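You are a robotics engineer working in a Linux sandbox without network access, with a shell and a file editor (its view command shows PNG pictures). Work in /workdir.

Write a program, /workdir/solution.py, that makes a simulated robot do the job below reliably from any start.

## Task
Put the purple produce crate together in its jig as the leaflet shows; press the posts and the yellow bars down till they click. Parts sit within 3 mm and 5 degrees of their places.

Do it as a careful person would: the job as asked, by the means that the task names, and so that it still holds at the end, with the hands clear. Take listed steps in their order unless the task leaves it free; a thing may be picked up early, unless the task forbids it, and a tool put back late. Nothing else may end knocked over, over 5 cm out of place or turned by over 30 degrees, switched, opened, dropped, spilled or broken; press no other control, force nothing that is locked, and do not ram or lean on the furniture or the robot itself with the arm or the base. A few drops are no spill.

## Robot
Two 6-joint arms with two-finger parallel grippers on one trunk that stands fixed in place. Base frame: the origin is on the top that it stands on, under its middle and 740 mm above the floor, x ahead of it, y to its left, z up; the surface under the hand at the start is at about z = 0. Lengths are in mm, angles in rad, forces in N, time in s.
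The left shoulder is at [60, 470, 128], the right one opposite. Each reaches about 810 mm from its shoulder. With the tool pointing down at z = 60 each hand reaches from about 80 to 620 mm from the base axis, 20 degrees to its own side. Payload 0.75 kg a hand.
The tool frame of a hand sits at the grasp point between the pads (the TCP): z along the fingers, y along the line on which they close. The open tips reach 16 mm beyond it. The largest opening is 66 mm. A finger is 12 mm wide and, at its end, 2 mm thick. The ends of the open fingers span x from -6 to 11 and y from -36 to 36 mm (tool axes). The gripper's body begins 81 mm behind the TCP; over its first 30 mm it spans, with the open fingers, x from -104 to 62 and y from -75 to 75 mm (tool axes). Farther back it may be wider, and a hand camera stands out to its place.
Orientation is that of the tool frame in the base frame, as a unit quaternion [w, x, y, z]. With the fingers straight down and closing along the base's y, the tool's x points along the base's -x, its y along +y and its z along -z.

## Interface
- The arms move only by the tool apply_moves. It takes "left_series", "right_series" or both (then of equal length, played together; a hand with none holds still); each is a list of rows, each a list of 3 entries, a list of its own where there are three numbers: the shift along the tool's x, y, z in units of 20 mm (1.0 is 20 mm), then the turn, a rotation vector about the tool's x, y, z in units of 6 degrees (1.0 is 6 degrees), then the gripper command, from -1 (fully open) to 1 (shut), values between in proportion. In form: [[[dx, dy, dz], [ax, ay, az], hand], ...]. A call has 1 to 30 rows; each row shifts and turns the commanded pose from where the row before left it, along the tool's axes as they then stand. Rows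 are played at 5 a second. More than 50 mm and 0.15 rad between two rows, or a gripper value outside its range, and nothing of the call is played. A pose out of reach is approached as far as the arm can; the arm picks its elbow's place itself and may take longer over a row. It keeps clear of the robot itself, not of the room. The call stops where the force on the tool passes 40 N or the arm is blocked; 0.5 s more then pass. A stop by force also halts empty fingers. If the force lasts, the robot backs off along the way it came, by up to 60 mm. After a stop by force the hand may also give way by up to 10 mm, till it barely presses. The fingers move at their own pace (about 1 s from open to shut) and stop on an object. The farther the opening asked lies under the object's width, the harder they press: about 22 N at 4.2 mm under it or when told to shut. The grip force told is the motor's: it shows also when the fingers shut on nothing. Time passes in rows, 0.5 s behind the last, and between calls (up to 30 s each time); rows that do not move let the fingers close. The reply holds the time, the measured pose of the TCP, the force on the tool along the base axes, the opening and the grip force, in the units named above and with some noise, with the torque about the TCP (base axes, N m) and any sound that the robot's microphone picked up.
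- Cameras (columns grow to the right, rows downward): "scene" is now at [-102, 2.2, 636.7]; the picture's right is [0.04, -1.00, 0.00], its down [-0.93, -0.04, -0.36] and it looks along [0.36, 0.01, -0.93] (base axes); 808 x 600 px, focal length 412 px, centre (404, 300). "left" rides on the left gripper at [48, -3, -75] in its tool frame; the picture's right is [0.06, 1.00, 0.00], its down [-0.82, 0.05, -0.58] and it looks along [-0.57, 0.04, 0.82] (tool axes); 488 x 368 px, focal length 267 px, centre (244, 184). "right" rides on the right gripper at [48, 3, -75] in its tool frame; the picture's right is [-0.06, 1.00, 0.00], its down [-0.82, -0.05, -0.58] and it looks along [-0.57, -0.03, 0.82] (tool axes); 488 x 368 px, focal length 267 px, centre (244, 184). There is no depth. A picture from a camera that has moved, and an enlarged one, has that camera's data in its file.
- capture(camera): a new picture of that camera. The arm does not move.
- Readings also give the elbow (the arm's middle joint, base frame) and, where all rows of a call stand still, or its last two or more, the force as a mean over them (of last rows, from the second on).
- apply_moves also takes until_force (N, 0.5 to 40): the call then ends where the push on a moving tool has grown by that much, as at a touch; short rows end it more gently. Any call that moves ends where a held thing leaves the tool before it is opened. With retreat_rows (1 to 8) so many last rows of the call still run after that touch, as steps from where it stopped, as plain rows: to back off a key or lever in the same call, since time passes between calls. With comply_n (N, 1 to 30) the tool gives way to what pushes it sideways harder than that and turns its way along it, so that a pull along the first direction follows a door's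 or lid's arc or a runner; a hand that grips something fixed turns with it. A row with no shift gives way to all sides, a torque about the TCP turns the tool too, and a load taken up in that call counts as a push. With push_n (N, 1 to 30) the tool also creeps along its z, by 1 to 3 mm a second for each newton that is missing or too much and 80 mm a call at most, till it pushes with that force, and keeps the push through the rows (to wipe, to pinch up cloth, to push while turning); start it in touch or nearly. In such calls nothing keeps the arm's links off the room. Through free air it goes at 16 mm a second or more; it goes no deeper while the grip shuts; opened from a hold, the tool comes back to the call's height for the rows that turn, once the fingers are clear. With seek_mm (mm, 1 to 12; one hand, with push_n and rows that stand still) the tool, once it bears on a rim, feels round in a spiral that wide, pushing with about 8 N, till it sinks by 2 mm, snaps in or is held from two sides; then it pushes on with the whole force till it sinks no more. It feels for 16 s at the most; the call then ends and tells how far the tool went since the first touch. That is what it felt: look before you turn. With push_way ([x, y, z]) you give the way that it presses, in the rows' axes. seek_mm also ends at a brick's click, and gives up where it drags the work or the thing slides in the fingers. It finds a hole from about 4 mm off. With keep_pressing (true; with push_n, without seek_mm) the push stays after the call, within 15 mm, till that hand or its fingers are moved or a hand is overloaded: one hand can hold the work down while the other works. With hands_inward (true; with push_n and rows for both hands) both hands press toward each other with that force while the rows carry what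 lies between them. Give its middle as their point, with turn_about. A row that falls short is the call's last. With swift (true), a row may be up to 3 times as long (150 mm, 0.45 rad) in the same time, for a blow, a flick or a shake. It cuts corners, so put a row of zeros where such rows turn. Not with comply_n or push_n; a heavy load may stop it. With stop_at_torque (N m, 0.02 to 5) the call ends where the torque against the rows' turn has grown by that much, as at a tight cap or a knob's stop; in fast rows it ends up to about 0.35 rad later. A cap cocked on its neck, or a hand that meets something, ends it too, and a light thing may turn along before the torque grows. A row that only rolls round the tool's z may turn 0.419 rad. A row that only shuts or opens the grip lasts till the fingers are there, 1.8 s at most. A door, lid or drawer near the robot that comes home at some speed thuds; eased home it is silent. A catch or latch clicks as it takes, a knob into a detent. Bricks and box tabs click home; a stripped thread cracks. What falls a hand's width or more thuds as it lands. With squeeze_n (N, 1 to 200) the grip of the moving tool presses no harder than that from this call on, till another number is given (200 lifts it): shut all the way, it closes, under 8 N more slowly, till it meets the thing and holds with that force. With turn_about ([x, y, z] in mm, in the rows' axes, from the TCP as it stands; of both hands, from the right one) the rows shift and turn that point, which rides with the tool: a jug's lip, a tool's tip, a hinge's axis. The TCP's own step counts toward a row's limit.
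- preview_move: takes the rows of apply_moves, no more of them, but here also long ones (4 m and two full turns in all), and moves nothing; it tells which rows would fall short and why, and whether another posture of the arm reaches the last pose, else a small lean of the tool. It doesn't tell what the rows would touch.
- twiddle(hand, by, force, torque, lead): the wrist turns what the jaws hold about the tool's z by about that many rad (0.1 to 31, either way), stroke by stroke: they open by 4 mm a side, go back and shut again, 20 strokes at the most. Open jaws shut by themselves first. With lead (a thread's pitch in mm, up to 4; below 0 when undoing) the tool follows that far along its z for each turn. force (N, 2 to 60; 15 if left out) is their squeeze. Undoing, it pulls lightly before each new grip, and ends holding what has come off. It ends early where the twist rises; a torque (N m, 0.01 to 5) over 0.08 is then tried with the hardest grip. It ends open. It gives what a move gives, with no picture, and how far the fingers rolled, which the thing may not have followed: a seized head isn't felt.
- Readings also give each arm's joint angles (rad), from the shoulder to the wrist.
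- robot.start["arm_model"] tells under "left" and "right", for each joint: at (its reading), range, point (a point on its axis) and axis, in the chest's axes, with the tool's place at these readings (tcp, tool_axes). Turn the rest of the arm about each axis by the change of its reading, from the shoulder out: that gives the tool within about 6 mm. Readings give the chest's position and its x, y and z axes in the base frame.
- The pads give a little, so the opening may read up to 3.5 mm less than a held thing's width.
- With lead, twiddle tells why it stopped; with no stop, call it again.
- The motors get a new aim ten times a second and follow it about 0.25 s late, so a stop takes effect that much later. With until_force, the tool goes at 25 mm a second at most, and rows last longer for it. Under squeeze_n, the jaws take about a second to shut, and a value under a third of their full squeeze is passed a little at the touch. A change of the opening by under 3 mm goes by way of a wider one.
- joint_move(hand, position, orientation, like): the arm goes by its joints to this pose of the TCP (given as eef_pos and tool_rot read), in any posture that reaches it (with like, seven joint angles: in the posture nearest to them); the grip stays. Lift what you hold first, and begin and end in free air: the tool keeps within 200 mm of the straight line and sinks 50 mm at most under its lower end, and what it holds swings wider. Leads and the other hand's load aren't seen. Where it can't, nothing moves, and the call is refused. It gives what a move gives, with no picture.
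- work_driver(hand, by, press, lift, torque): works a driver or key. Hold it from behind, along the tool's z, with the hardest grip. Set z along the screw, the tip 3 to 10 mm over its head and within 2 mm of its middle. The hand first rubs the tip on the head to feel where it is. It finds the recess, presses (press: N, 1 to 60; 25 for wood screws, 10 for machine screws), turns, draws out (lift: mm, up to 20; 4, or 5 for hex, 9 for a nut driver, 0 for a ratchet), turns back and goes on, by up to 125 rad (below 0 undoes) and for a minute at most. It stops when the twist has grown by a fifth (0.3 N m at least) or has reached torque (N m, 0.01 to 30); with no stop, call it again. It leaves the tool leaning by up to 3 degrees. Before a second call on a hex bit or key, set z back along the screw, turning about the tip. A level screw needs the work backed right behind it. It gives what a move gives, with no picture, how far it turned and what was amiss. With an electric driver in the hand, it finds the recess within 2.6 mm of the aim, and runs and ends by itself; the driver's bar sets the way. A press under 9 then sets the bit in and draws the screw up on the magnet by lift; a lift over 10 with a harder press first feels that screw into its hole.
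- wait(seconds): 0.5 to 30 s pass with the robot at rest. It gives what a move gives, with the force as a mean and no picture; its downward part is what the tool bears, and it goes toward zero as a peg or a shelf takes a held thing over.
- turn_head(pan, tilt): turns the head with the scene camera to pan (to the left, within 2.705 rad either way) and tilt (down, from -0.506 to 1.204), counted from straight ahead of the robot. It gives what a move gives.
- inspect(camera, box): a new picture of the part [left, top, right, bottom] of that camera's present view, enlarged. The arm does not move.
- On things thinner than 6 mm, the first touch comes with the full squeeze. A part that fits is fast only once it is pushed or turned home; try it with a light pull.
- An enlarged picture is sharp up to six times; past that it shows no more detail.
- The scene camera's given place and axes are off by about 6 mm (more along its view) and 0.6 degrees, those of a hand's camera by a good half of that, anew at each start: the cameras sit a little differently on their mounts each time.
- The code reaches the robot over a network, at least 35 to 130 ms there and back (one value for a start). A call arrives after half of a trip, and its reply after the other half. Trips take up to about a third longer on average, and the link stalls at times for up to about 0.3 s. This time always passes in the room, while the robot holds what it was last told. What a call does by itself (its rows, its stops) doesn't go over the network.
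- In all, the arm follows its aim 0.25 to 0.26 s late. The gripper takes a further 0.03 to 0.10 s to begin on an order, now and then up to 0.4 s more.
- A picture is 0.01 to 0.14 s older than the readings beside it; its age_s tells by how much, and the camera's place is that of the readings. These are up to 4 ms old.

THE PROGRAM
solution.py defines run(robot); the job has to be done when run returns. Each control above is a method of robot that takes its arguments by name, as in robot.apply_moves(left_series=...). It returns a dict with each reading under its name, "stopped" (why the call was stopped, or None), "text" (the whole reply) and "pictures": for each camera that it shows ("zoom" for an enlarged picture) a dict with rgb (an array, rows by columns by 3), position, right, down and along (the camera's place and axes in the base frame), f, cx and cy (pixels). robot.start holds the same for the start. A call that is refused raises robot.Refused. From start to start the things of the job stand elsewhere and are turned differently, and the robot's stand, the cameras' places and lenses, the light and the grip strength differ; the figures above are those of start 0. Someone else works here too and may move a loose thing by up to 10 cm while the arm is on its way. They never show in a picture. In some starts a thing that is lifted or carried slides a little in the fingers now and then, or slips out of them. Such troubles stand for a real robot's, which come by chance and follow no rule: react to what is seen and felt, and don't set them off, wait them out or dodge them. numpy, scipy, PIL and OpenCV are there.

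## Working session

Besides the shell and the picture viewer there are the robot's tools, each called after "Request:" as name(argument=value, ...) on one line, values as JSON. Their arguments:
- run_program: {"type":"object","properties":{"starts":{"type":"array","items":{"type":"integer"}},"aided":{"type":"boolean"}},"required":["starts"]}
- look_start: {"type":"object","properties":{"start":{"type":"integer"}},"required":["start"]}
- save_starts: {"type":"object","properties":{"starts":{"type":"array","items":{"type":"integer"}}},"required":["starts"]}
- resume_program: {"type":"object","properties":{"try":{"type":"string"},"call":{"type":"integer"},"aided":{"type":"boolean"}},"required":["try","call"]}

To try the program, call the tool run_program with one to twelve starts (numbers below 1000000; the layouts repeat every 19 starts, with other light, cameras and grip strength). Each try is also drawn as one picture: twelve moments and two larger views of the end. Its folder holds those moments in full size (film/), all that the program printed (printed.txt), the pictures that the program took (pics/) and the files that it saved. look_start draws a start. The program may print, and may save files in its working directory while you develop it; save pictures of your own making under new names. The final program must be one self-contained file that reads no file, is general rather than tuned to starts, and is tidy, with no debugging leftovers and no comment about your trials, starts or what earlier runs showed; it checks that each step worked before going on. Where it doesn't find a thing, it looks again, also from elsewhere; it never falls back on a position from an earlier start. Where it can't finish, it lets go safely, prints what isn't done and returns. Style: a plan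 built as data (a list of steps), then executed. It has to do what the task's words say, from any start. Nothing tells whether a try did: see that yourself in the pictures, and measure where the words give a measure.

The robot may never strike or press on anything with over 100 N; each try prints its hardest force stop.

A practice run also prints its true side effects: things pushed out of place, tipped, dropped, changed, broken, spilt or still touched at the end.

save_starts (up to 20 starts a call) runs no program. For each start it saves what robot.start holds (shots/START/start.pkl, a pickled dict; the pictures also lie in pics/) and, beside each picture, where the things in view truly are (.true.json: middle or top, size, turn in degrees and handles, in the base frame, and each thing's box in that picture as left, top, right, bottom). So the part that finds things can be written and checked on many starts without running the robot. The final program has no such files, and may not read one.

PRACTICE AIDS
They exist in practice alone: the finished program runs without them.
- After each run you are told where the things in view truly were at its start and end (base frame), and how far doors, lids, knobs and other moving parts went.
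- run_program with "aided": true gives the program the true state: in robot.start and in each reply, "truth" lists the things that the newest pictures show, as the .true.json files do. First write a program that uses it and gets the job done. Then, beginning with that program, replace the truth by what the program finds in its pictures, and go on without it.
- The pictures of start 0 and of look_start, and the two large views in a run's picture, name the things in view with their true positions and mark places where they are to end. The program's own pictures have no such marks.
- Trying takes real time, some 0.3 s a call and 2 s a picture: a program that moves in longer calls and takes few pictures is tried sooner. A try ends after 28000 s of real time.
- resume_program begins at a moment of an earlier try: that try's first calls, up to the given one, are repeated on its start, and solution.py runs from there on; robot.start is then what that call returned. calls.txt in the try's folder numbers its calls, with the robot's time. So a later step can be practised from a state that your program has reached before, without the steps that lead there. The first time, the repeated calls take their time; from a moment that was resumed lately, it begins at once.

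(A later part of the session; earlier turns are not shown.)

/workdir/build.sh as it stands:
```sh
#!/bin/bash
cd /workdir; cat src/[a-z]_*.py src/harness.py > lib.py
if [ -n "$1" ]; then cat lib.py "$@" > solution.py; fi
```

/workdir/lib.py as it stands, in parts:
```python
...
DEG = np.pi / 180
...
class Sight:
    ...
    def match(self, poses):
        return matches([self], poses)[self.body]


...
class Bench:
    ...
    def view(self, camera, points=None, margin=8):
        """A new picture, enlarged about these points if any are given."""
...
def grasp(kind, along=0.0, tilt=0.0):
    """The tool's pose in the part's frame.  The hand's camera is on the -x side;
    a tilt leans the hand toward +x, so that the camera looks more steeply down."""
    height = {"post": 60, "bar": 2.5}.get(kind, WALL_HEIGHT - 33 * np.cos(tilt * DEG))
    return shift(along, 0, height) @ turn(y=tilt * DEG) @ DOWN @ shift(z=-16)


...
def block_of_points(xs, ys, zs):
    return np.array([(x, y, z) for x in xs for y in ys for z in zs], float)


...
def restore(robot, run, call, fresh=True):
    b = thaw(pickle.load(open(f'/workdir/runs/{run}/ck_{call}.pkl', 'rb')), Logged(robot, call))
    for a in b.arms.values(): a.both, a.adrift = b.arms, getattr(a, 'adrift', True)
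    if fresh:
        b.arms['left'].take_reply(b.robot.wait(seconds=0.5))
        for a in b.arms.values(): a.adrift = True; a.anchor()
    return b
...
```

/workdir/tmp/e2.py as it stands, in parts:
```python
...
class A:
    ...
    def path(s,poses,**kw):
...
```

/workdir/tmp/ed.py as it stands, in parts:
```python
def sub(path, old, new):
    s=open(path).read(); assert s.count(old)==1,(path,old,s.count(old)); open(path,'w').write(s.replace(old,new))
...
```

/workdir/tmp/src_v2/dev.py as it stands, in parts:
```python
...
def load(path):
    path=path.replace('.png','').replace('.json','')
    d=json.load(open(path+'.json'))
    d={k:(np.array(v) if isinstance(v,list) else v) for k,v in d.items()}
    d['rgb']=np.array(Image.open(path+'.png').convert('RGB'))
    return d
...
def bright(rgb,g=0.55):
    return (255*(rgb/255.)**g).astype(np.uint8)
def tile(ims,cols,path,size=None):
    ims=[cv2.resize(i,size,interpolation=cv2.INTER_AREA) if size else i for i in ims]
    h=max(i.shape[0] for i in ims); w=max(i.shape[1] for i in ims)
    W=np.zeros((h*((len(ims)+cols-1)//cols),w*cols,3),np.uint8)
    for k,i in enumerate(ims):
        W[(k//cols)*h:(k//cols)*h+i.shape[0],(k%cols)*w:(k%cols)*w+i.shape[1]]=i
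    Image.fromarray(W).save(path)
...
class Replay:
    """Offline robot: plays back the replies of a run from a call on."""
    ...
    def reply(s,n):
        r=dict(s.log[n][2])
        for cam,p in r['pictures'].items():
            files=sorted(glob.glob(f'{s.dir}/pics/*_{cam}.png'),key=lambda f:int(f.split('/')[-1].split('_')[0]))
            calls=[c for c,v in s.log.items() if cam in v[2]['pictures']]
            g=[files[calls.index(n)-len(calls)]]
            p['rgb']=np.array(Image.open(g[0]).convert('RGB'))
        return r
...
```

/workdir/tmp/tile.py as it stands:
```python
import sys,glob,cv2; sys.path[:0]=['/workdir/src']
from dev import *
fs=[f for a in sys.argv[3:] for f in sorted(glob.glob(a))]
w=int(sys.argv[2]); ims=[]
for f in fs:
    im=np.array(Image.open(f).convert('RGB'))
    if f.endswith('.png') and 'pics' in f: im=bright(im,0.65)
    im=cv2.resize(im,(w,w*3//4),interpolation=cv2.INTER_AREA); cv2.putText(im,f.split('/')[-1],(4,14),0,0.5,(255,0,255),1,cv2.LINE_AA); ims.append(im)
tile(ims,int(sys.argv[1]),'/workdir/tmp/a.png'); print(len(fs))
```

```bash
cd /workdir; cat src/g_fit.py tmp/whole.py src/harness.py src/dev.py; cat tmp/ed.py tmp/ev.sh
```

```text
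# ---------------------------------------------------------------- fitting the parts

def block_of_points(xs, ys, zs):
    return np.array([(x, y, z) for x in xs for y in ys for z in zs], float)


# What the scene camera is to show of a part on its way in.
WATCHED = {"post": block_of_points((-30, 30), (-30, 30), (-10, 40)),
           "long wall": block_of_points((-128, 128), (-12, 12), (-40, WALL_HEIGHT)),
           "short wall": block_of_points((-88, 88), (-12, 12), (-40, WALL_HEIGHT)),
           "bar": block_of_points((-95, 95), (-16, 16), (-40, 20))}


class Fitter(Handler):
    """Puts the parts in their places."""

    def calibrate(self, arm):
        """Learns the arm's errors from a few pictures of the crate's floor."""
        arm.fingers(66)
        fingers_seen, hand_seen = self.find_fingers(arm), False
        for x, y, yaw in ((0, 90, 90), (-60, 60, 0), (-20, 120, 45)):
            arm.travel(self.poses["floor"] @ shift(x, y * arm.sign, 190) @ turn(z=-arm.sign * yaw * DEG) @ DOWN)
            fingers_seen = fingers_seen or self.find_fingers(arm)
            hand_seen = self.find_hand(arm, self.view(arm.side)) or hand_seen
        arm.park()
        self.find_hand(arm, self.view(arm.side))
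        if not (fingers_seen and hand_seen):
            raise Trouble(f"the {arm.side} camera's pictures make no sense")

    def prepare(self):
        for arm in self.arms.values():
            arm.park()
        if not self.find_floor():
            raise Trouble("the crate's floor is not to be seen")
        self.find_holder("stand"), self.find_holder("block"), self.find_bars(["bar 1", "bar 2"])
        for arm in self.arms.values():
            self.calibrate(arm)

    # -- getting a part into the right hand

    def locate(self, kind):
        """The names of parts of this kind that are still to be fitted, freshly found."""
        names = [name for name in KIT if kind_of(name) == kind and name not in self.placed]
        for name in names:
            if name in self.rested:
                poses, match = self.refine([name], [self.close_up(name)], spread((3, 3, 0.1), (0.1, 0.1, 5)))
                note('rested', name, match, six(inv(self.poses[name]) @ poses[name]))
                if match > 0.45:
                    self.poses[name] = poses[name]
                    return [name]
                self.rested.discard(name)
        if kind == "bar" and self.find_bars(names):
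            return [name for name in names if name in self.poses]
        names = [name for name in names if name in self.stocked]
        if names and self.find_holder(KIT[names[0]][1]):
            return names
        raise Trouble(f"no {kind} is to be seen")

    def relay(self, kind):
        """Where both hands reach a part: a post on the floor, a bar across the long walls."""
        y = np.clip(-self.poses["floor"][1, 3], -50, 50)
        return shift(-SOCKET_X, y) if kind == "post" else shift(0, y, WALL_HEIGHT)

    def ways(self, name, place, arm, other):
        """The ways of taking a part, by the arm that is to fit it or by the other: cost, arm and grasp."""
        kind = kind_of(name)
        hand, cost = self.best_grasp(arm, name, grasps(kind), place)
        if "wall" in kind:
            helping, extra = self.best_grasp(other, name, [(grasp(kind, 42, tilt), (45 - tilt) / 12) for tilt in (45, 36, 28, 20)])
        else:
            helping, extra = self.best_grasp(other, name, grasps(kind), self.relay(kind))
        return [(cost, name, arm, hand), (extra + 6, name, other, helping)]

    def fetch(self, kind, place):
        """Gets a part into the hand that is to fit it, and returns that arm."""
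        arm, other = (self.arms[side] for side in (("left", "right") if place[1, 3] > -50 else ("right", "left")))
        for _ in range(3):
            if arm.load:
                return arm
            _, name, taker, hand = min((way for name in self.locate(kind) for way in self.ways(name, place, arm, other)), key=lambda way: way[0])
            self.take(taker, name, hand)
            if taker is other and "wall" in kind:
                self.hand_over(other, arm, grasp(kind, 18, 65 - lean_of(hand @ DOWN) / DEG))
            elif taker is other:
                self.set_down(other, self.relay(kind))
                self.rested.add(name)
        raise Trouble(f"the {arm.side} hand does not get a {kind}")

    # -- seating: each returns whether the part went home

    def seat_post(self, arm, place):
        arm.go(self.tool_for(arm, place @ shift(z=SOCKET_DEPTH + 15)), pace=18)
        self.measure(arm, WATCHED["post"])
        arm.settle(self.tool_for(arm, place @ shift(z=SOCKET_DEPTH + 5)), 0.8, 3, arm.hold[:3, 3])
        for force in (18, 26):
            arm.play([arm.command] * 3, push_n=force, seek_mm=4)
            arm.adrift = True
            note('seated', six(nudge(np.eye(4), self.miss(arm, place))), arm.heard)
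            if arm.latched or self.miss(arm, place)[2] > SOCKET_DEPTH - 4:
                break
        return arm.latched

    def seat_wall(self, arm, place):
        kind = kind_of(arm.load)
        half, entry = SHAPES[kind].boxes[0, 1, 0], place @ shift(z=WALL_HEIGHT)

        def dipped(depth, rise, back):
            """The wall with one lower corner so deep in its groove and so far back from its end, and the other end raised."""
            return entry @ shift(half - back, 0, -depth) @ turn(y=rise / (2 * half)) @ shift(-half)

        arm.go(self.tool_for(arm, entry @ shift(z=24)), pace=18)
        self.measure(arm, WATCHED[kind])
        arm.settle(self.tool_for(arm, dipped(-5, 14, 2)), 0.9, 3, arm.hold[:3, 3])
        self.measure(arm, WATCHED[kind])
        for stage in ((7, 14, 2), (8, 12, -2), (14, 2, -1.5), (30, 0, 0)):
            arm.glide(self.tool_for(arm, dipped(*stage)), pace=2.5, free=False, strict=False)
            note('dipped', stage, six(nudge(np.eye(4), self.miss(arm, dipped(*stage)))), arm.force)
            if self.miss(arm, dipped(*stage))[2] > 7:
                return False
        self.measure(arm, WATCHED[kind])
        if np.any(np.abs(self.miss(arm, dipped(30, 0, 0))) > (3, 3, 7, 4 * DEG, 3 * DEG, 1.5 * DEG)):
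            return False
        arm.glide(self.tool_for(arm, place @ shift(z=-2)), pace=4, free=False, strict=False)
        note('wall down', six(nudge(np.eye(4), self.miss(arm, place))), arm.force)
        return self.miss(arm, place)[2] < 8

    def seat_bar(self, arm, place):
        arm.go(self.tool_for(arm, place @ shift(z=26)))
        self.measure(arm, WATCHED["bar"])
        arm.settle(self.tool_for(arm, place @ shift(z=19)), 0.9, 4, arm.hold[:3, 3])
        arm.glide(self.tool_for(arm, place @ shift(z=5)), pace=2, free=False, strict=False)
        note('bar on', six(nudge(np.eye(4), self.miss(arm, place))), arm.heard, arm.force)
        for beyond in (1, 6, 10, 14):
            if arm.latched or self.miss(arm, place)[2] > 9:
                break
            arm.glide(self.tool_for(arm, place @ shift(z=-beyond)), pace=2, free=False, strict=False)
            note('bar pressed', six(nudge(np.eye(4), self.miss(arm, place))), arm.heard, arm.force)
        arm.relax()
        return arm.latched

    def sits_right(self, name):
        """Whether the scene camera shows a part at its place in the crate."""
        self.state()
        view, poses = self.close_up(name), self.state()
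        sights = [self.sight(view, "scene", n) for n in ["floor", *self.placed]]
        ties = [(None, "floor", poses["floor"], FLOOR_PLAY)]
        ties += [("floor", n, place, spread(2, 2) if n == name else spread(0.3, 0.2)) for n, place in self.placed.items()]
        poses = fit(poses, ["floor", *self.placed], sights, ties)[0]
        miss, match = offset(poses["floor"] @ self.placed[name], poses[name]), matches(sights, poses)
        show(sights, poses, 'inspect'); note('inspect', name, {k: match[k] for k in (name, 'floor')}, six(nudge(np.eye(4), miss)))
        self.poses["floor"] = poses["floor"]
        return match[name] > 0.5 and np.linalg.norm(miss[:3]) < 3 and np.linalg.norm(miss[3:]) < 4 * DEG

    def fit_part(self, kind, place):
        arm = self.fetch(kind, place)
        checkpoint(self, 'in hand')
        name, seat = arm.load, {"post": self.seat_post, "bar": self.seat_bar}.get(kind, self.seat_wall)
        place = self.bring(arm, place)
        try:
            if not seat(arm, place):
                raise Trouble(f"{name} does not go in")
        except Trouble:
            if not arm.latched:
                raise
        self.let_go(arm)
        self.placed[name] = place
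        arm.park()
        if not self.sits_right(name):
            note('NOT RIGHT', name)

    # -- when something has gone wrong

    def withdraw(self, arm):
        """Draws the hand up out of whatever it is at, with its load if it still has one."""
        if arm.load and arm.opening < 2:
            note('LOST', arm.load, arm.opening)
            self.poses.pop(arm.load, None)
            arm.load = None
        if arm.load:
            arm.rise(arm.tool[2, 3] + CARRY[kind_of(arm.load)] - carry(arm.tool @ arm.hold, shape_of(arm.load).corners())[:, 2].min())
        else:
            arm.fingers(max(arm.opening + 16, 34))
            arm.rise(CLEAR + 40)
        arm.anchor()

    def recover(self):
        for arm in self.arms.values():
            self.withdraw(arm)
            if not arm.load:
                arm.park()


# ---------------------------------------------------------------- the job

LENGTHWISE = turn(z=np.pi / 2)

# The leaflet's steps: what is fitted, its kind, and its place on the crate's floor.
PLAN = [
    ("the far left post", "post", shift(SOCKET_X, SOCKET_Y, -SOCKET_DEPTH)),
    ("the near left post", "post", shift(-SOCKET_X, SOCKET_Y, -SOCKET_DEPTH)),
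    ("the far right post", "post", shift(SOCKET_X, -SOCKET_Y, -SOCKET_DEPTH)),
    ("the near right post", "post", shift(-SOCKET_X, -SOCKET_Y, -SOCKET_DEPTH)),
    ("the far long wall", "long wall", shift(SOCKET_X) @ LENGTHWISE),
    ("the near long wall", "long wall", shift(-SOCKET_X) @ LENGTHWISE),
    ("the left short wall", "short wall", shift(0, SOCKET_Y)),
    ("the right short wall", "short wall", shift(0, -SOCKET_Y)),
    ("the left bar", "bar", shift(0, SOCKET_Y, WALL_HEIGHT)),
    ("the right bar", "bar", shift(0, -SOCKET_Y, WALL_HEIGHT)),
]
def go_on(b, first=0):
    for i,(label,kind,place) in list(enumerate(PLAN))[first:]:
        for attempt in range(3):
            try:
                note('#### STEP',i,label); b.fit_part(kind,place); checkpoint(b,f'done {i}'); break
            except Trouble as t:
                note('TROUBLE',label,t); print(label,t)
                for c in ('scene','left','right'): b.view(c)
                try: b.recover()
                except Trouble as t: note('TROUBLE in recover',t)
                checkpoint(b,f'recovered {i}'); b.view('scene')
        else:
            note('GAVE UP'); return
    note('FINISHED')
def run(robot):
    b=Fitter(Logged(robot))
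    try:
        b.prepare(); checkpoint(b,'prepared'); go_on(b)
    except Exception: note('CRASH',traceback.format_exc())


# DEV harness ------------------------------------------------------------
import pickle, os, time, traceback
def freeze(o):
    if isinstance(o, Logged): return ('$robot',)
    if type(o).__name__ in ('Arm', 'Chain', 'View') or isinstance(o, Bench):
        d = dict(o.__dict__); d.pop('both', 0)
        if isinstance(o, View): d.pop('rgb', 0); d.pop('tone', 0)
        return ('$obj', type(o).__name__, freeze(d))
    if isinstance(o, dict): return {k: freeze(v) for k, v in o.items() if k != 'pictures'}
    return o
def thaw(o, robot):
    if isinstance(o, tuple) and len(o) and isinstance(o[0], str) and o[0] == '$robot': return robot
    if isinstance(o, tuple) and len(o) and isinstance(o[0], str) and o[0] == '$obj':
        x = object.__new__(globals()[o[1]]); x.__dict__.update(thaw(o[2], robot)); return x
    if isinstance(o, dict): return {k: thaw(v, robot) for k, v in o.items()}
    return o
class Logged:
    def __init__(s, robot, calls=0):
        s.robot, s.calls, s.start, s.Refused, s.t = robot, calls, robot.start, robot.Refused, 0
        s.offline = getattr(robot, 'offline', False) is True
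        if not s.offline:
            s.file = open('replies.pkl', 'wb'); pickle.dump((calls, 'start', {}, robot.start), s.file)
        global LOG; LOG = s
    def __getattr__(s, name):
        f = getattr(s.robot, name)
        def g(**k):
            s.calls += 1
            r = f(**k); s.t = r.get('time', s.t)
            if not s.offline:
                c = dict(r); c['pictures'] = {n: {a: b for a, b in p.items() if a != 'rgb'} for n, p in (r.get('pictures') or {}).items()}
                pickle.dump((s.calls, name, k, c), s.file); s.file.flush()
            return r
        return g
LOG = None
def note(*a):
    a = [{k: round(float(v), 2) for k, v in x.items()} if isinstance(x, dict) else [round(float(v), 2) for v in x] if isinstance(x, list) and x and isinstance(x[0], float) else x for x in a]
    line = ' '.join(str(round(float(x), 2)) if isinstance(x, (float, np.floating)) else str(x) for x in a)
    if LOG: line = f'[{LOG.calls} {LOG.t:.0f}s] ' + line
    if LOG and not LOG.offline: open('log.txt', 'a').write(line + '\n')
    else: print(line, flush=True)
def checkpoint(bench, tag=''):
    if LOG and not LOG.offline: pickle.dump(freeze(bench), open(f'ck_{LOG.calls}.pkl', 'wb'))
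    note('== checkpoint', tag)
def restore(robot, run, call, fresh=True):
    b = thaw(pickle.load(open(f'/workdir/runs/{run}/ck_{call}.pkl', 'rb')), Logged(robot, call))
    for a in b.arms.values(): a.both, a.adrift = b.arms, getattr(a, 'adrift', True)
    if fresh:
        b.arms['left'].take_reply(b.robot.wait(seconds=0.5))
        for a in b.arms.values(): a.adrift = True; a.anchor()
    return b
def show(sights, poses, tag=''):
    for k, view in enumerate({id(s.view): s.view for s in sights}.values()):
        z = 2 if view.size[0] < 600 else 1.25
        im = cv2.resize((255 * (view.rgb / 255.) ** 0.6).astype(np.uint8), None, fx=z, fy=z, interpolation=cv2.INTER_CUBIC)
        for s in sights:
            if s.view is not view: continue
            s.search(poses, 4)
            if not len(s.points): continue
            for a, w in zip(s.project(poses)[2], s.misses(poses, 1.5)[3]):
                cv2.circle(im, tuple(int(round(((x + .5) * z - .5) * 16)) for x in a), 20, (0, 255, 0) if w > .4 else (255, 255, 0) if w > .1 else (255, 0, 0), -1, cv2.LINE_AA, 4)
        d = '/workdir/tmp/show' if LOG is None or LOG.offline else 'show'
        os.makedirs(d, exist_ok=True)
        cv2.imwrite(f'{d}/{LOG.calls if LOG else 0:04d}_{tag}{k}.jpg'.replace(' ', ''), im[..., ::-1], [cv2.IMWRITE_JPEG_QUALITY, 80])
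def said(reply):
    keep = [l for l in reply['text'].split('\n') if not any(w in l for w in ('left_', 'right_', 'chest', 'head pan', 'time:', 'joints allow'))]
    return ' | '.join(keep)[:400]
def laglog(arm, way, aim):
    if not LOG.offline: open('lag.txt', 'a').write(' '.join(str(round(float(v), 5)) for v in np.r_[arm.sign, bool(arm.load), arm.angles, way, aim - arm.angles]) + '\n')
import numpy as np, json, cv2, glob, pickle
from PIL import Image
def load(path):
    path=path.replace('.png','').replace('.json','')
    d=json.load(open(path+'.json'))
    d={k:(np.array(v) if isinstance(v,list) else v) for k,v in d.items()}
    d['rgb']=np.array(Image.open(path+'.png').convert('RGB'))
    return d
def backproj(p,u,v,z):
    d=p['along']+p['right']*(u-p['cx'])/p['f']+p['down']*(v-p['cy'])/p['f']
    return p['position']+d*(z-p['position'][2])/d[2]
def bright(rgb,g=0.55):
    return (255*(rgb/255.)**g).astype(np.uint8)
def tile(ims,cols,path,size=None):
    ims=[cv2.resize(i,size,interpolation=cv2.INTER_AREA) if size else i for i in ims]
    h=max(i.shape[0] for i in ims); w=max(i.shape[1] for i in ims)
    W=np.zeros((h*((len(ims)+cols-1)//cols),w*cols,3),np.uint8)
    for k,i in enumerate(ims):
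        W[(k//cols)*h:(k//cols)*h+i.shape[0],(k%cols)*w:(k%cols)*w+i.shape[1]]=i
    Image.fromarray(W).save(path)
def draw(view,sights,poses,width=1.5,g=0.6,scale=1):
    im=cv2.resize(bright(view.rgb,g),None,fx=scale,fy=scale,interpolation=cv2.INTER_CUBIC)
    for s in sights:
        if s.view is not view: continue
        s.search(poses,4)
        if not len(s.points): continue
        _,_,at,_,_=s.project(poses); _,_,gap,w=s.misses(poses,width)
        for a,ww in zip(at,w):
            c=(0,255,0) if ww>0.4 else ((255,255,0) if ww>0.1 else (255,0,0))
            cv2.circle(im,tuple(int(round(((x+.5)*scale-.5)*16)) for x in a),18,c,-1,cv2.LINE_AA,4)
    return im
np.set_printoptions(precision=2,suppress=True,linewidth=170)
def six(T):
    from scipy.spatial.transform import Rotation
    return np.r_[T[:3,3],np.degrees(Rotation.from_matrix(T[:3,:3]).as_rotvec())]
class Fake:
    """Offline robot: serves the start pictures, enlarging by interpolation."""
    def __init__(s,n): s.start=pickle.load(open(f'/workdir/shots/{n}/start.pkl','rb')); s.truth=json.load(open(f'/workdir/shots/{n}/pics/000_scene.true.json'))['things']
    def capture(s,camera): return {'pictures':{camera:s.start['pictures'][camera]}}
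    def inspect(s,camera,box):
        p=dict(s.start['pictures'][camera]); h,w=p['rgb'].shape[:2]; k=min(w/(box[2]-box[0]),h/(box[3]-box[1]),1.5)
        p['rgb']=cv2.resize(p['rgb'][box[1]:box[3],box[0]:box[2]],None,fx=k,fy=k,interpolation=cv2.INTER_CUBIC)
        p['f']*=k; p['cx']=(p['cx']-box[0])*k; p['cy']=(p['cy']-box[1])*k
        return {'pictures':{'zoom':p}}
class Replay:
    """Offline robot: plays back the replies of a run from a call on."""
    offline=True
    class Refused(Exception): pass
    class End(BaseException): pass
    def __init__(s,run,call=0):
        s.dir=f'/workdir/runs/{run}'; s.log={}; f=open(s.dir+'/replies.pkl','rb'); s.n=call
        while True:
            try: c,name,k,r=pickle.load(f)
            except Exception: break
            if name=='start': s.start=r; s.first=c
            else: s.log[c]=(name,k,r)
    def reply(s,n):
        r=dict(s.log[n][2])
        for cam,p in r['pictures'].items():
            files=sorted(glob.glob(f'{s.dir}/pics/*_{cam}.png'),key=lambda f:int(f.split('/')[-1].split('_')[0]))
            calls=[c for c,v in s.log.items() if cam in v[2]['pictures']]
            g=[files[calls.index(n)-len(calls)]]
            p['rgb']=np.array(Image.open(g[0]).convert('RGB'))
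        return r
    def __getattr__(s,name):
        def g(**k):
            s.n+=1
            if s.n not in s.log or s.log[s.n][0]!=name: raise Replay.End(f'call {s.n}: {name} vs {s.log.get(s.n,[None])[0]}')
            return s.reply(s.n)
        return g
def sub(path, old, new):
    s=open(path).read(); assert s.count(old)==1,(path,old,s.count(old)); open(path,'w').write(s.replace(old,new))
def cut(path, a, b, new):
    s=open(path).read(); assert s.count(a)==1,(path,a,s.count(a)); i=s.index(a); j=s.index(b,i) if b else len(s); open(path,'w').write(s[:i]+new+s[j:])
A,B,C,D,E,F,G=('/workdir/src/'+n for n in ('a_geom.py','b_shapes.py','c_fit.py','d_arm.py','e_eyes.py','f_skills.py','g_fit.py'))
#!/bin/bash
for d in "$@"; do echo "== $d"; grep -E 'TROUBLE|FAILED|NOT RIGHT|LOST|CRASH|GAVE|FINISHED|SLID|thud|pop|force on|crack|short of|RECOVER' $d/log.txt | cut -c1-210; done
```

```bash
cd /workdir; python3 - <<'E'
import sys; sys.path.insert(0,'tmp')
from ed import *
sub(F,"WALL_HEIGHT - 33 * np.cos(tilt * DEG)","WALL_HEIGHT - 25 * np.cos(tilt * DEG)")
E
cp -r src tmp/src_v3; ls runs/018_start52 | head -50; tmp/ev.sh runs/018_start52 runs/016_start50 runs/016_start44 runs/016_start51; ls runs/018_start52/film; cat shots/0/pics/000_scene.true.json | head -c 2500
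```

```text
calls.txt
ck_131.pkl
ck_151.pkl
ck_163.pkl
ck_179.pkl
ck_190.pkl
ck_206.pkl
ck_212.pkl
ck_218.pkl
ck_35.pkl
ck_74.pkl
ck_92.pkl
film
film.png
lag.txt
log.txt
pics
printed.txt
replies.pkl
show
solution.py
== runs/018_start52
[56 100s] SLID post 4 0.6 0.75 [-1.28 -1.39 -0.01 -1.17  0.59 -0.01]
[136 251s] SLID post 1 0.59 0.71 [-0.09  0.63 -3.87  0.29  0.12  0.24]
[194 354s] SLID post 2 0.66 0.74 [ 0.94 -0.5  -3.2  -0.34 -0.55 -0.81]
[195 359s] TROUBLE the near right post post 2 slipped
[200 361s] LOST post 2 0.0
[207 374s] TROUBLE the near right post no post is to be seen
[213 376s] TROUBLE the near right post no post is to be seen
[219 379s] GAVE UP
== runs/016_start50
[230 401s] TROUBLE the near long wall stopped in row 7 (left hand): the held thing left the tool; the commanded pose is now the measured one
[233 401s] LOST long wall 2 0.1
[240 410s] TROUBLE the near long wall no long wall is to be seen
[248 415s] TROUBLE the near long wall no long wall is to be seen
[257 422s] GAVE UP
== runs/016_start44
[317 544s] SLID short wall 2 [0.59, 0.79, 0.59, 0.62, 0.58, 0.51] [ 5.57 -0.04  3.23 -0.17 -4.29  0.57]
[402 697s] TROUBLE the right bar stopped in row 9 (right hand): the held thing left the tool; the commanded pose is now the measured one
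[408 701s] LOST bar 2 0.0
[441 755s] FINISHED
== runs/016_start51
[182 319s] NOT RIGHT post 1
[200 352s] TROUBLE the far long wall long wall 1 is not seen in the hand
[210 358s] TROUBLE the far long wall long wall 1 is not seen in the hand
[220 364s] TROUBLE the far long wall long wall 1 is not seen in the hand
[226 368s] GAVE UP
00_0s.png
01_15s.png
02_36s.png
03_75s.png
04_100s.png
05_126s.png
06_162s.png
07_195s.png
08_250s.png
09_330s.png
10_374s.png
11_379s.png
{"time_s": 0.0, "things": [{"name": "long crate wall", "centre": [215.0, 388.0, 55.0], "size": [217.0, 10.0, 94.0], "yaw": 13.0, "tilt": 3, "foot_top_z": [8.0, 102.0], "box": [160, 167, 193, 312]}, {"name": "long crate wall", "centre": [224.0, 345.0, 55.0], "size": [217.0, 10.0, 94.0], "yaw": 13.0, "tilt": 3, "foot_top_z": [8.0, 102.0], "box": [191, 163, 220, 307]}, {"name": "short crate wall", "centre": [234.0, 302.0, 55.0], "size": [137.0, 10.0, 94.0], "yaw": 13.0, "tilt": 3, "foot_top_z": [8.0, 102.0], "box": [219, 179, 246, 281]}, {"name": "short crate wall", "centre": [243.0, 259.0, 55.0], "size": [137.0, 10.0, 94.0], "yaw": 13.0, "tilt": 3, "foot_top_z": [8.0, 102.0], "box": [247, 174, 272, 276]}, {"name": "corner post", "centre": [258.0, -189.0, 67.0], "size": [24.0, 24.0, 122.0], "yaw": -76.0, "tilt": 0, "foot_top_z": [6.0, 128.0], "box": [520, 196, 557, 244]}, {"name": "corner post", "centre": [319.0, -175.0, 67.0], "size": [24.0, 24.0, 122.0], "yaw": -76.0, "tilt": 0, "foot_top_z": [6.0, 128.0], "box": [510, 163, 544, 214]}, {"name": "corner post", "centre": [273.0, -250.0, 67.0], "size": [24.0, 24.0, 122.0], "yaw": -76.0, "tilt": 0, "foot_top_z": [6.0, 128.0], "box": [555, 188, 597, 238]}, {"name": "corner post", "centre": [333.0, -235.0, 67.0], "size": [24.0, 24.0, 122.0], "yaw": -76.0, "tilt": 0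, "foot_top_z": [6.0, 128.0], "box": [543, 156, 582, 205]}, {"name": "stacking bar", "centre": [22.0, -153.0, 10.0], "size": [28.0, 178.0, 20.0], "yaw": -15.0, "tilt": 0, "foot_top_z": [0.0, 20.0], "box": [456, 350, 576, 401]}, {"name": "stacking bar", "centre": [122.0, -308.0, 10.0], "size": [28.0, 178.0, 20.0], "yaw": 13.0, "tilt": 0, "foot_top_z": [0.0, 20.0], "box": [551, 297, 665, 335]}, {"name": "leaflet", "centre": [507.0, 56.0, 133.0], "size": [420.0, 193.0, 265.0], "yaw": -86.0, "tilt": 0, "foot_top_z": [0.0, 265.0], "box": [245, 0, 526, 170]}, {"name": "wall stand", "centre": [229.0, 326.0, 15.0], "size": [172.0, 120.0, 30.0], "yaw": -77.0, "tilt": 0, "foot_top_z": [0.0, 30.0], "box": [175, 203, 284, 287]}, {"name": "post block", "centre": [296.0, -212.0, 10.0], "size": [100.0, 100.0, 20.0], "yaw": -76.0, "tilt": 0, "foot_top_z": [0.0, 20.0], "box": [503, 192, 578, 252]}, {"name": "crate floor", "centre": [199.0, 0.0, 14.0], "size": [270.0, 190.0, 20.0], "yaw": -90.0, "tilt": 0, "foot_top_z": [4.0, 24.0], "box": [331, 212, 503, 323]}]}
```

```bash
cd /workdir; python3 tmp/tile.py 2 800 runs/018_start52/film/11_379s.png $(ls runs/016_start50/film/11*) $(ls runs/016_start51/film/11*)  $(ls runs/016_start44/film/09*)
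```

```text
4
```

View /workdir/tmp/a.png

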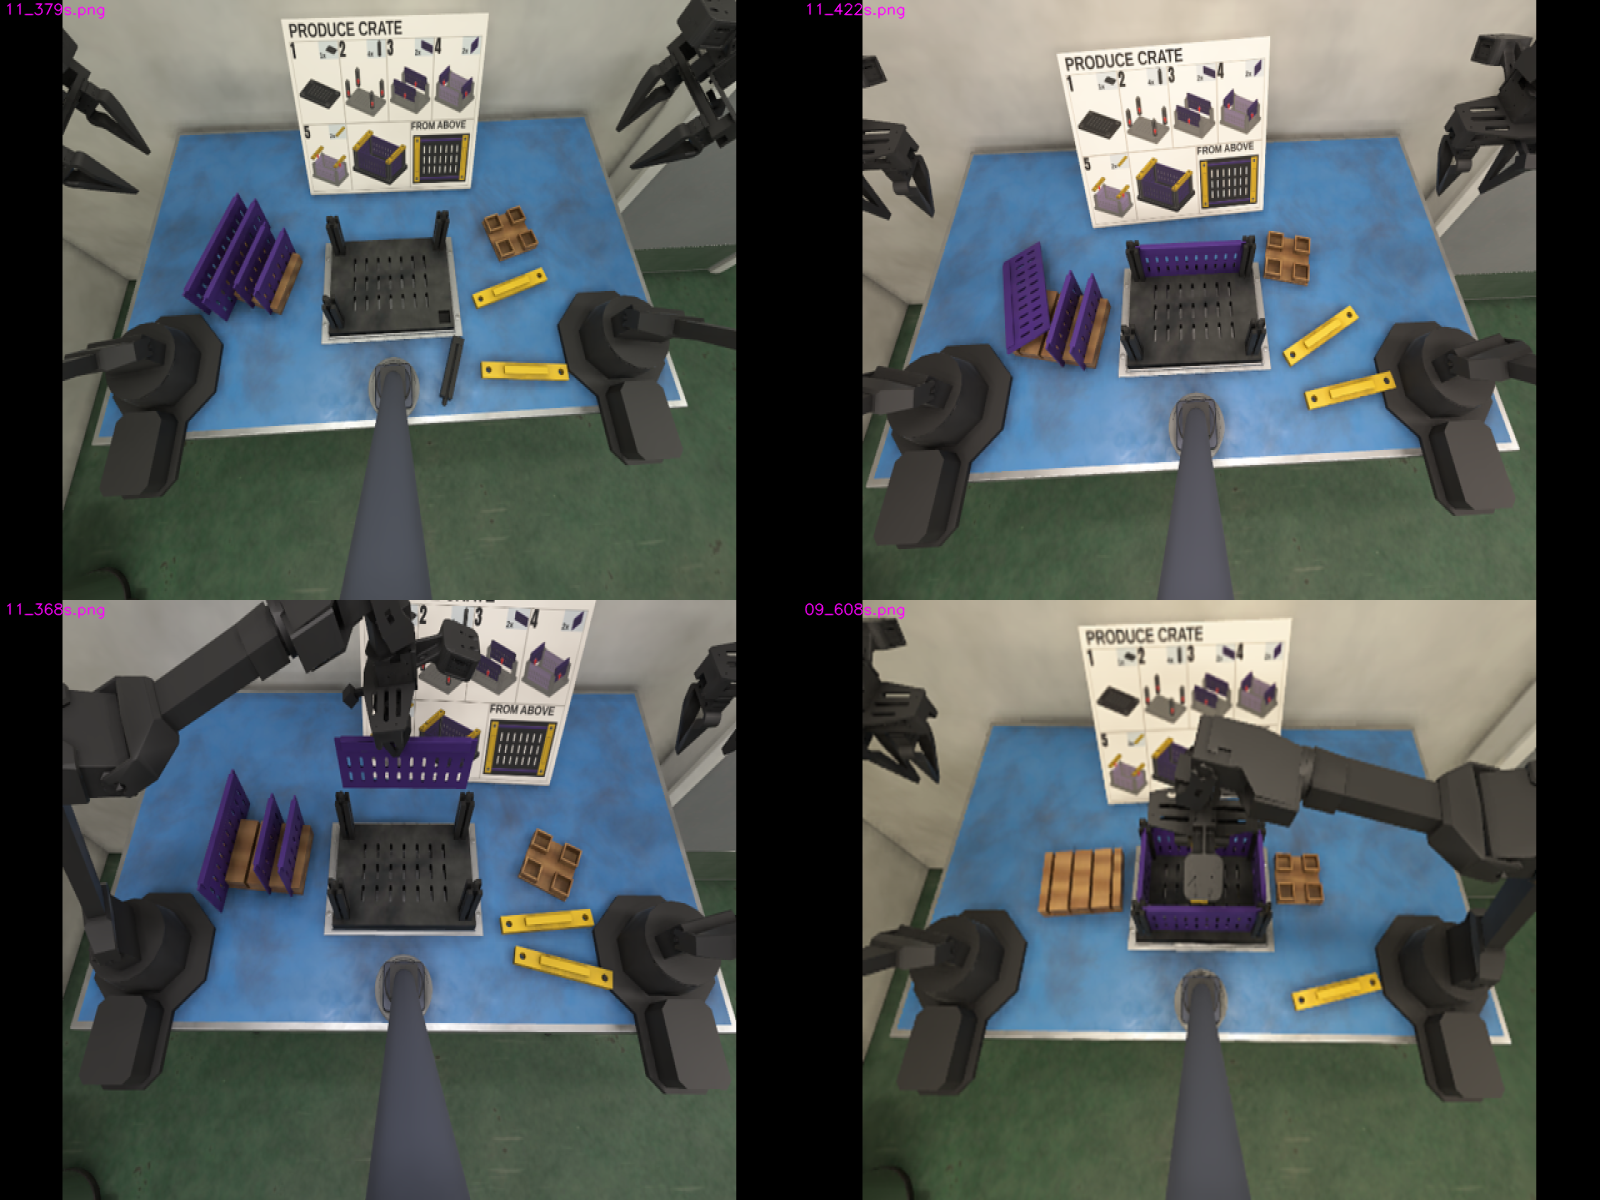

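```bash
cd /workdir; python3 - <<'E'
import glob,re,numpy as np
for d in sorted(glob.glob('runs/01[4-8]_*')):
    P={'stand':[],'block':[],'bar':[]}
    for l in open(d+'/log.txt'):
        m=re.match(r'\[(\d+) .*?\] (find_holder (\w+)|find_bar) .*\[([^\[\]]*)\]\s*$',l)
        if m:
            v=np.array(m.group(4).split(),float); P[m.group(3) or 'bar'].append((int(m.group(1)),v[:2]))
    out=[]
    for k,L in P.items():
        seen=[]
        for c,v in L:
            if all(np.linalg.norm(v-s)>9 for _,s in seen): seen.append((c,v))
        if len(seen)>(2 if k=='bar' else 1): out.append((k,[(c,v.round().tolist()) for c,v in seen]))
    print(d,out)
E
tail -22 runs/018_start52/calls.txt | cut -c1-120; ls runs/018_start52/pics | grep png | tail -22 | tr '\n' ' '
```

```text
runs/014_start1 []
runs/014_start11 []
runs/014_start16 []
runs/014_start19 []
runs/015_start20 []
runs/015_start26 []
runs/015_start28 [('stand', [(9, [79.0, 285.0]), (267, [88.0, 196.0]), (300, [74.0, 327.0])])]
runs/015_start29 []
runs/015_start35 [('stand', [(9, [261.0, 290.0]), (259, [283.0, 204.0]), (291, [248.0, 332.0])])]
runs/015_start37 [('stand', [(9, [205.0, 259.0]), (288, [129.0, 151.0])])]
runs/016_start40 [('stand', [(9, [190.0, 306.0]), (254, [212.0, 221.0]), (287, [178.0, 348.0])])]
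runs/016_start41 []
runs/016_start43 [('stand', [(9, [98.0, 265.0]), (291, [89.0, 222.0])])]
runs/016_start44 [('bar', [(13, [114.0, -287.0]), (14, [21.0, -276.0]), (416, [18.0, -257.0])])]
runs/016_start45 [('stand', [(9, [238.0, 307.0]), (253, [291.0, 237.0]), (287, [211.0, 343.0])])]
runs/016_start46 []
runs/016_start47 []
runs/016_start48 [('stand', [(9, [124.0, 272.0]), (248, [174.0, 200.0]), (280, [100.0, 308.0])])]
runs/016_start50 []
runs/016_start51 []
runs/016_start52 []
runs/016_start56 [('stand', [(9, [202.0, 265.0]), (263, [151.0, 193.0]), (298, [227.0, 301.0])])]
runs/017_start41 []
runs/017_start45 []
runs/017_start52 [('block', [(12, [301.0, -295.0]), (164, [291.0, -289.0]), (165, [199.0, 289.0])])]
runs/018_start41 []
runs/018_start45 [('stand', [(9, [238.0, 307.0]), (293, [291.0, 237.0]), (332, [211.0, 343.0])])]
runs/018_start52 []
198 359.6 s capture
199 360.4 s apply_moves
200 361.2 s joint_move
201 362.4 s apply_moves
202 364.2 s apply_moves
203 365.2 s apply_moves
204 366.1 s joint_move
205 372.7 s apply_moves
206 373.9 s apply_moves
207 374.0 s capture
208 374.1 s capture
209 374.3 s capture
210 374.4 s capture
211 375.4 s apply_moves
212 376.4 s apply_moves
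213 376.5 s capture
214 376.6 s capture
215 376.7 s capture
216 376.8 s capture
217 377.7 s apply_moves
218 379.1 s apply_moves
219 379.2 s capture
201_zoom.png 202_zoom.png 211_zoom.png 212_scene.png 213_zoom.png 216_right.png 219_right.png 225_right.png 226_zoom.png 227_zoom.png 229_scene.png 230_left.png 231_right.png 240_scene.png 241_scene.png 242_left.png 243_right.png 246_scene.png 247_scene.png 248_left.png 249_right.png 252_scene.png 
```

```bash
cd /workdir; cat > tmp/t30.py <<'E'
import sys; sys.path.insert(0,'src')
from dev import *
def scenes(run):
    r=Replay(run); return [(c,r) for c,v in r.log.items() if 'scene' in v[2]['pictures']]
out=[]
for run,(a,b) in {'018_start52':(160,206),'016_start50':(215,239)}.items():
    S=scenes(run); print([c for c,_ in S])
    r=S[0][1]; ca=[c for c,_ in S if c>=a][0]; cb=[c for c,_ in S if c>=b][0]
    A,B=(r.reply(c)['pictures']['scene']['rgb'] for c in (ca,cb))
    t=lambda x: cv2.GaussianBlur(np.sqrt(x.astype(np.float32)+8)*16,(0,0),1.0)
    d=np.abs(t(A)-t(B)).max(2); print(ca,cb,np.percentile(d,[50,90,99]))
    out+=[B,np.clip(d[...,None].repeat(3,2)*10,0,255).astype(np.uint8)]
tile(out,2,'tmp/a.png')
E
python3 tmp/t30.py
```

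```text
[6, 9, 11, 13, 36, 93, 152, 180, 196, 207, 208, 213, 214, 219]
180 207 [ 0.5   1.17 52.89]
[5, 8, 10, 12, 33, 79, 130, 158, 183, 218, 231, 240, 241, 248, 249, 257]
218 240 [ 0.47  1.2  50.06]
```

View /workdir/tmp/a.png

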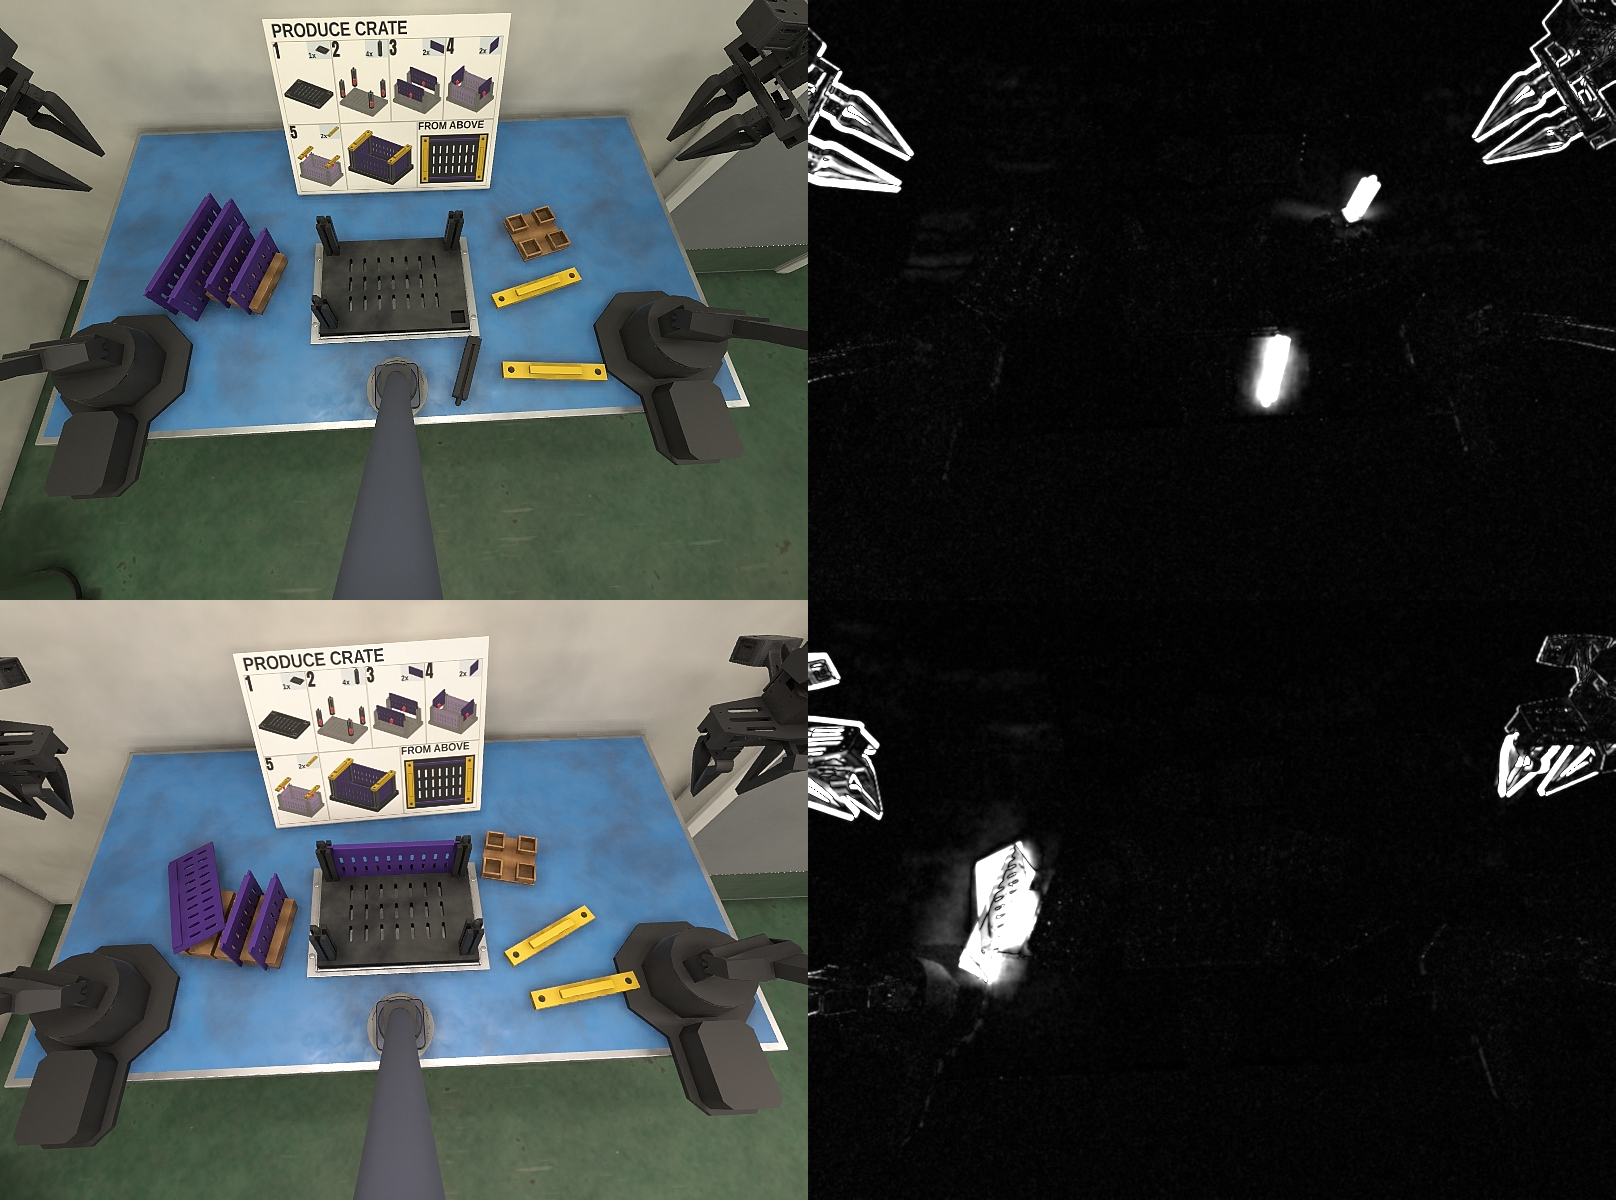

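```bash
cd /workdir; cat > tmp/x1.py <<'E'
def run(robot):
    b=restore(robot,'018_start52',206)
    for c in ('scene','left','right'): b.view(c)
    P=block_of_points((-40,95),(-160,-80),(0,30))
    for c in ('scene','left','right'): b.view(c,P)
    b.view('scene',block_of_points((80,130),(-160,-100),(0,30)))
    b.view('left',block_of_points((80,310),(100,160),(0,30)))
E
./build.sh tmp/x1.py
```

```text
(no output)
```

Request:
resume_program(try="018_start52", call=206)

```text
start 52: the program ran to its end; ended at 381 s after 11 calls; force stops 0; side effects: none; picture: runs/019_start52/film.png
truly, at the start (base frame, mm): long crate wall middle [261.0, 369.0, 55.0], turned -20.0 degrees; long crate wall middle [246.0, 327.0, 55.0], turned -20.0 degrees; short crate wall middle [231.0, 286.0, 55.0], turned -20.0 degrees; short crate wall middle [216.0, 245.0, 55.0], turned -20.0 degrees; corner post middle [266.0, -277.0, 67.0], turned -74.0 degrees; corner post middle [325.0, -260.0, 67.0], turned -74.0 degrees; corner post middle [282.0, -337.0, 67.0], turned -74.0 degrees; corner post middle [342.0, -320.0, 67.0], turned -74.0 degrees; stacking bar middle [20.0, -274.0, 10.0], turned -4.0 degrees; stacking bar middle [181.0, -275.0, 10.0], turned 16.0 degrees; leaflet middle [525.0, -12.0, 133.0], turned -91.0 degrees; crate floor middle [199.0, 0.0, 14.0], turned -90.0 degrees; post block middle [304.0, -299.0, 10.0], turned -74.0 degrees; wall stand middle [239.0, 309.0, 15.0], turned -110.0 degrees
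truly, at the end (base frame, mm): long crate wall middle [261.0, 369.0, 55.0], turned -20.0 degrees; long crate wall middle [246.0, 327.0, 55.0], turned -20.0 degrees; short crate wall middle [231.0, 286.0, 55.0], turned -20.0 degrees; short crate wall middle [216.0, 245.0, 55.0], turned -20.0 degrees; corner post middle [273.0, 115.0, 71.0], turned 90.0 degrees; corner post middle [274.0, -115.0, 71.0], turned 180.0 degrees; corner post middle [123.0, 115.0, 71.0], turned 89.0 degrees; corner post middle [16.0, -167.0, 12.0], turned -97.0 degrees; stacking bar middle [20.0, -275.0, 10.0], turned -4.0 degrees; stacking bar middle [181.0, -275.0, 10.0], turned 16.0 degrees; wall stand middle [239.0, 309.0, 15.0], turned -110.0 degrees; post block middle [304.0, -299.0, 10.0], turned -74.0 degrees
```

```bash
cd /workdir; ls runs/019_start52/pics/*.png; python3 - <<'E'
import sys; sys.path.insert(0,'src')
from dev import *
fs=sorted(glob.glob('runs/019_start52/pics/*.png'))[-8:]
ims=[bright(load(f)['rgb']) for f in fs]
tile(ims[1:7],3,'tmp/a.png',(600,450))
E
```

```text
runs/019_start52/pics/247_scene.png
runs/019_start52/pics/248_left.png
runs/019_start52/pics/249_right.png
runs/019_start52/pics/250_zoom.png
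runs/019_start52/pics/251_zoom.png
runs/019_start52/pics/252_zoom.png
runs/019_start52/pics/253_zoom.png
runs/019_start52/pics/254_zoom.png
```

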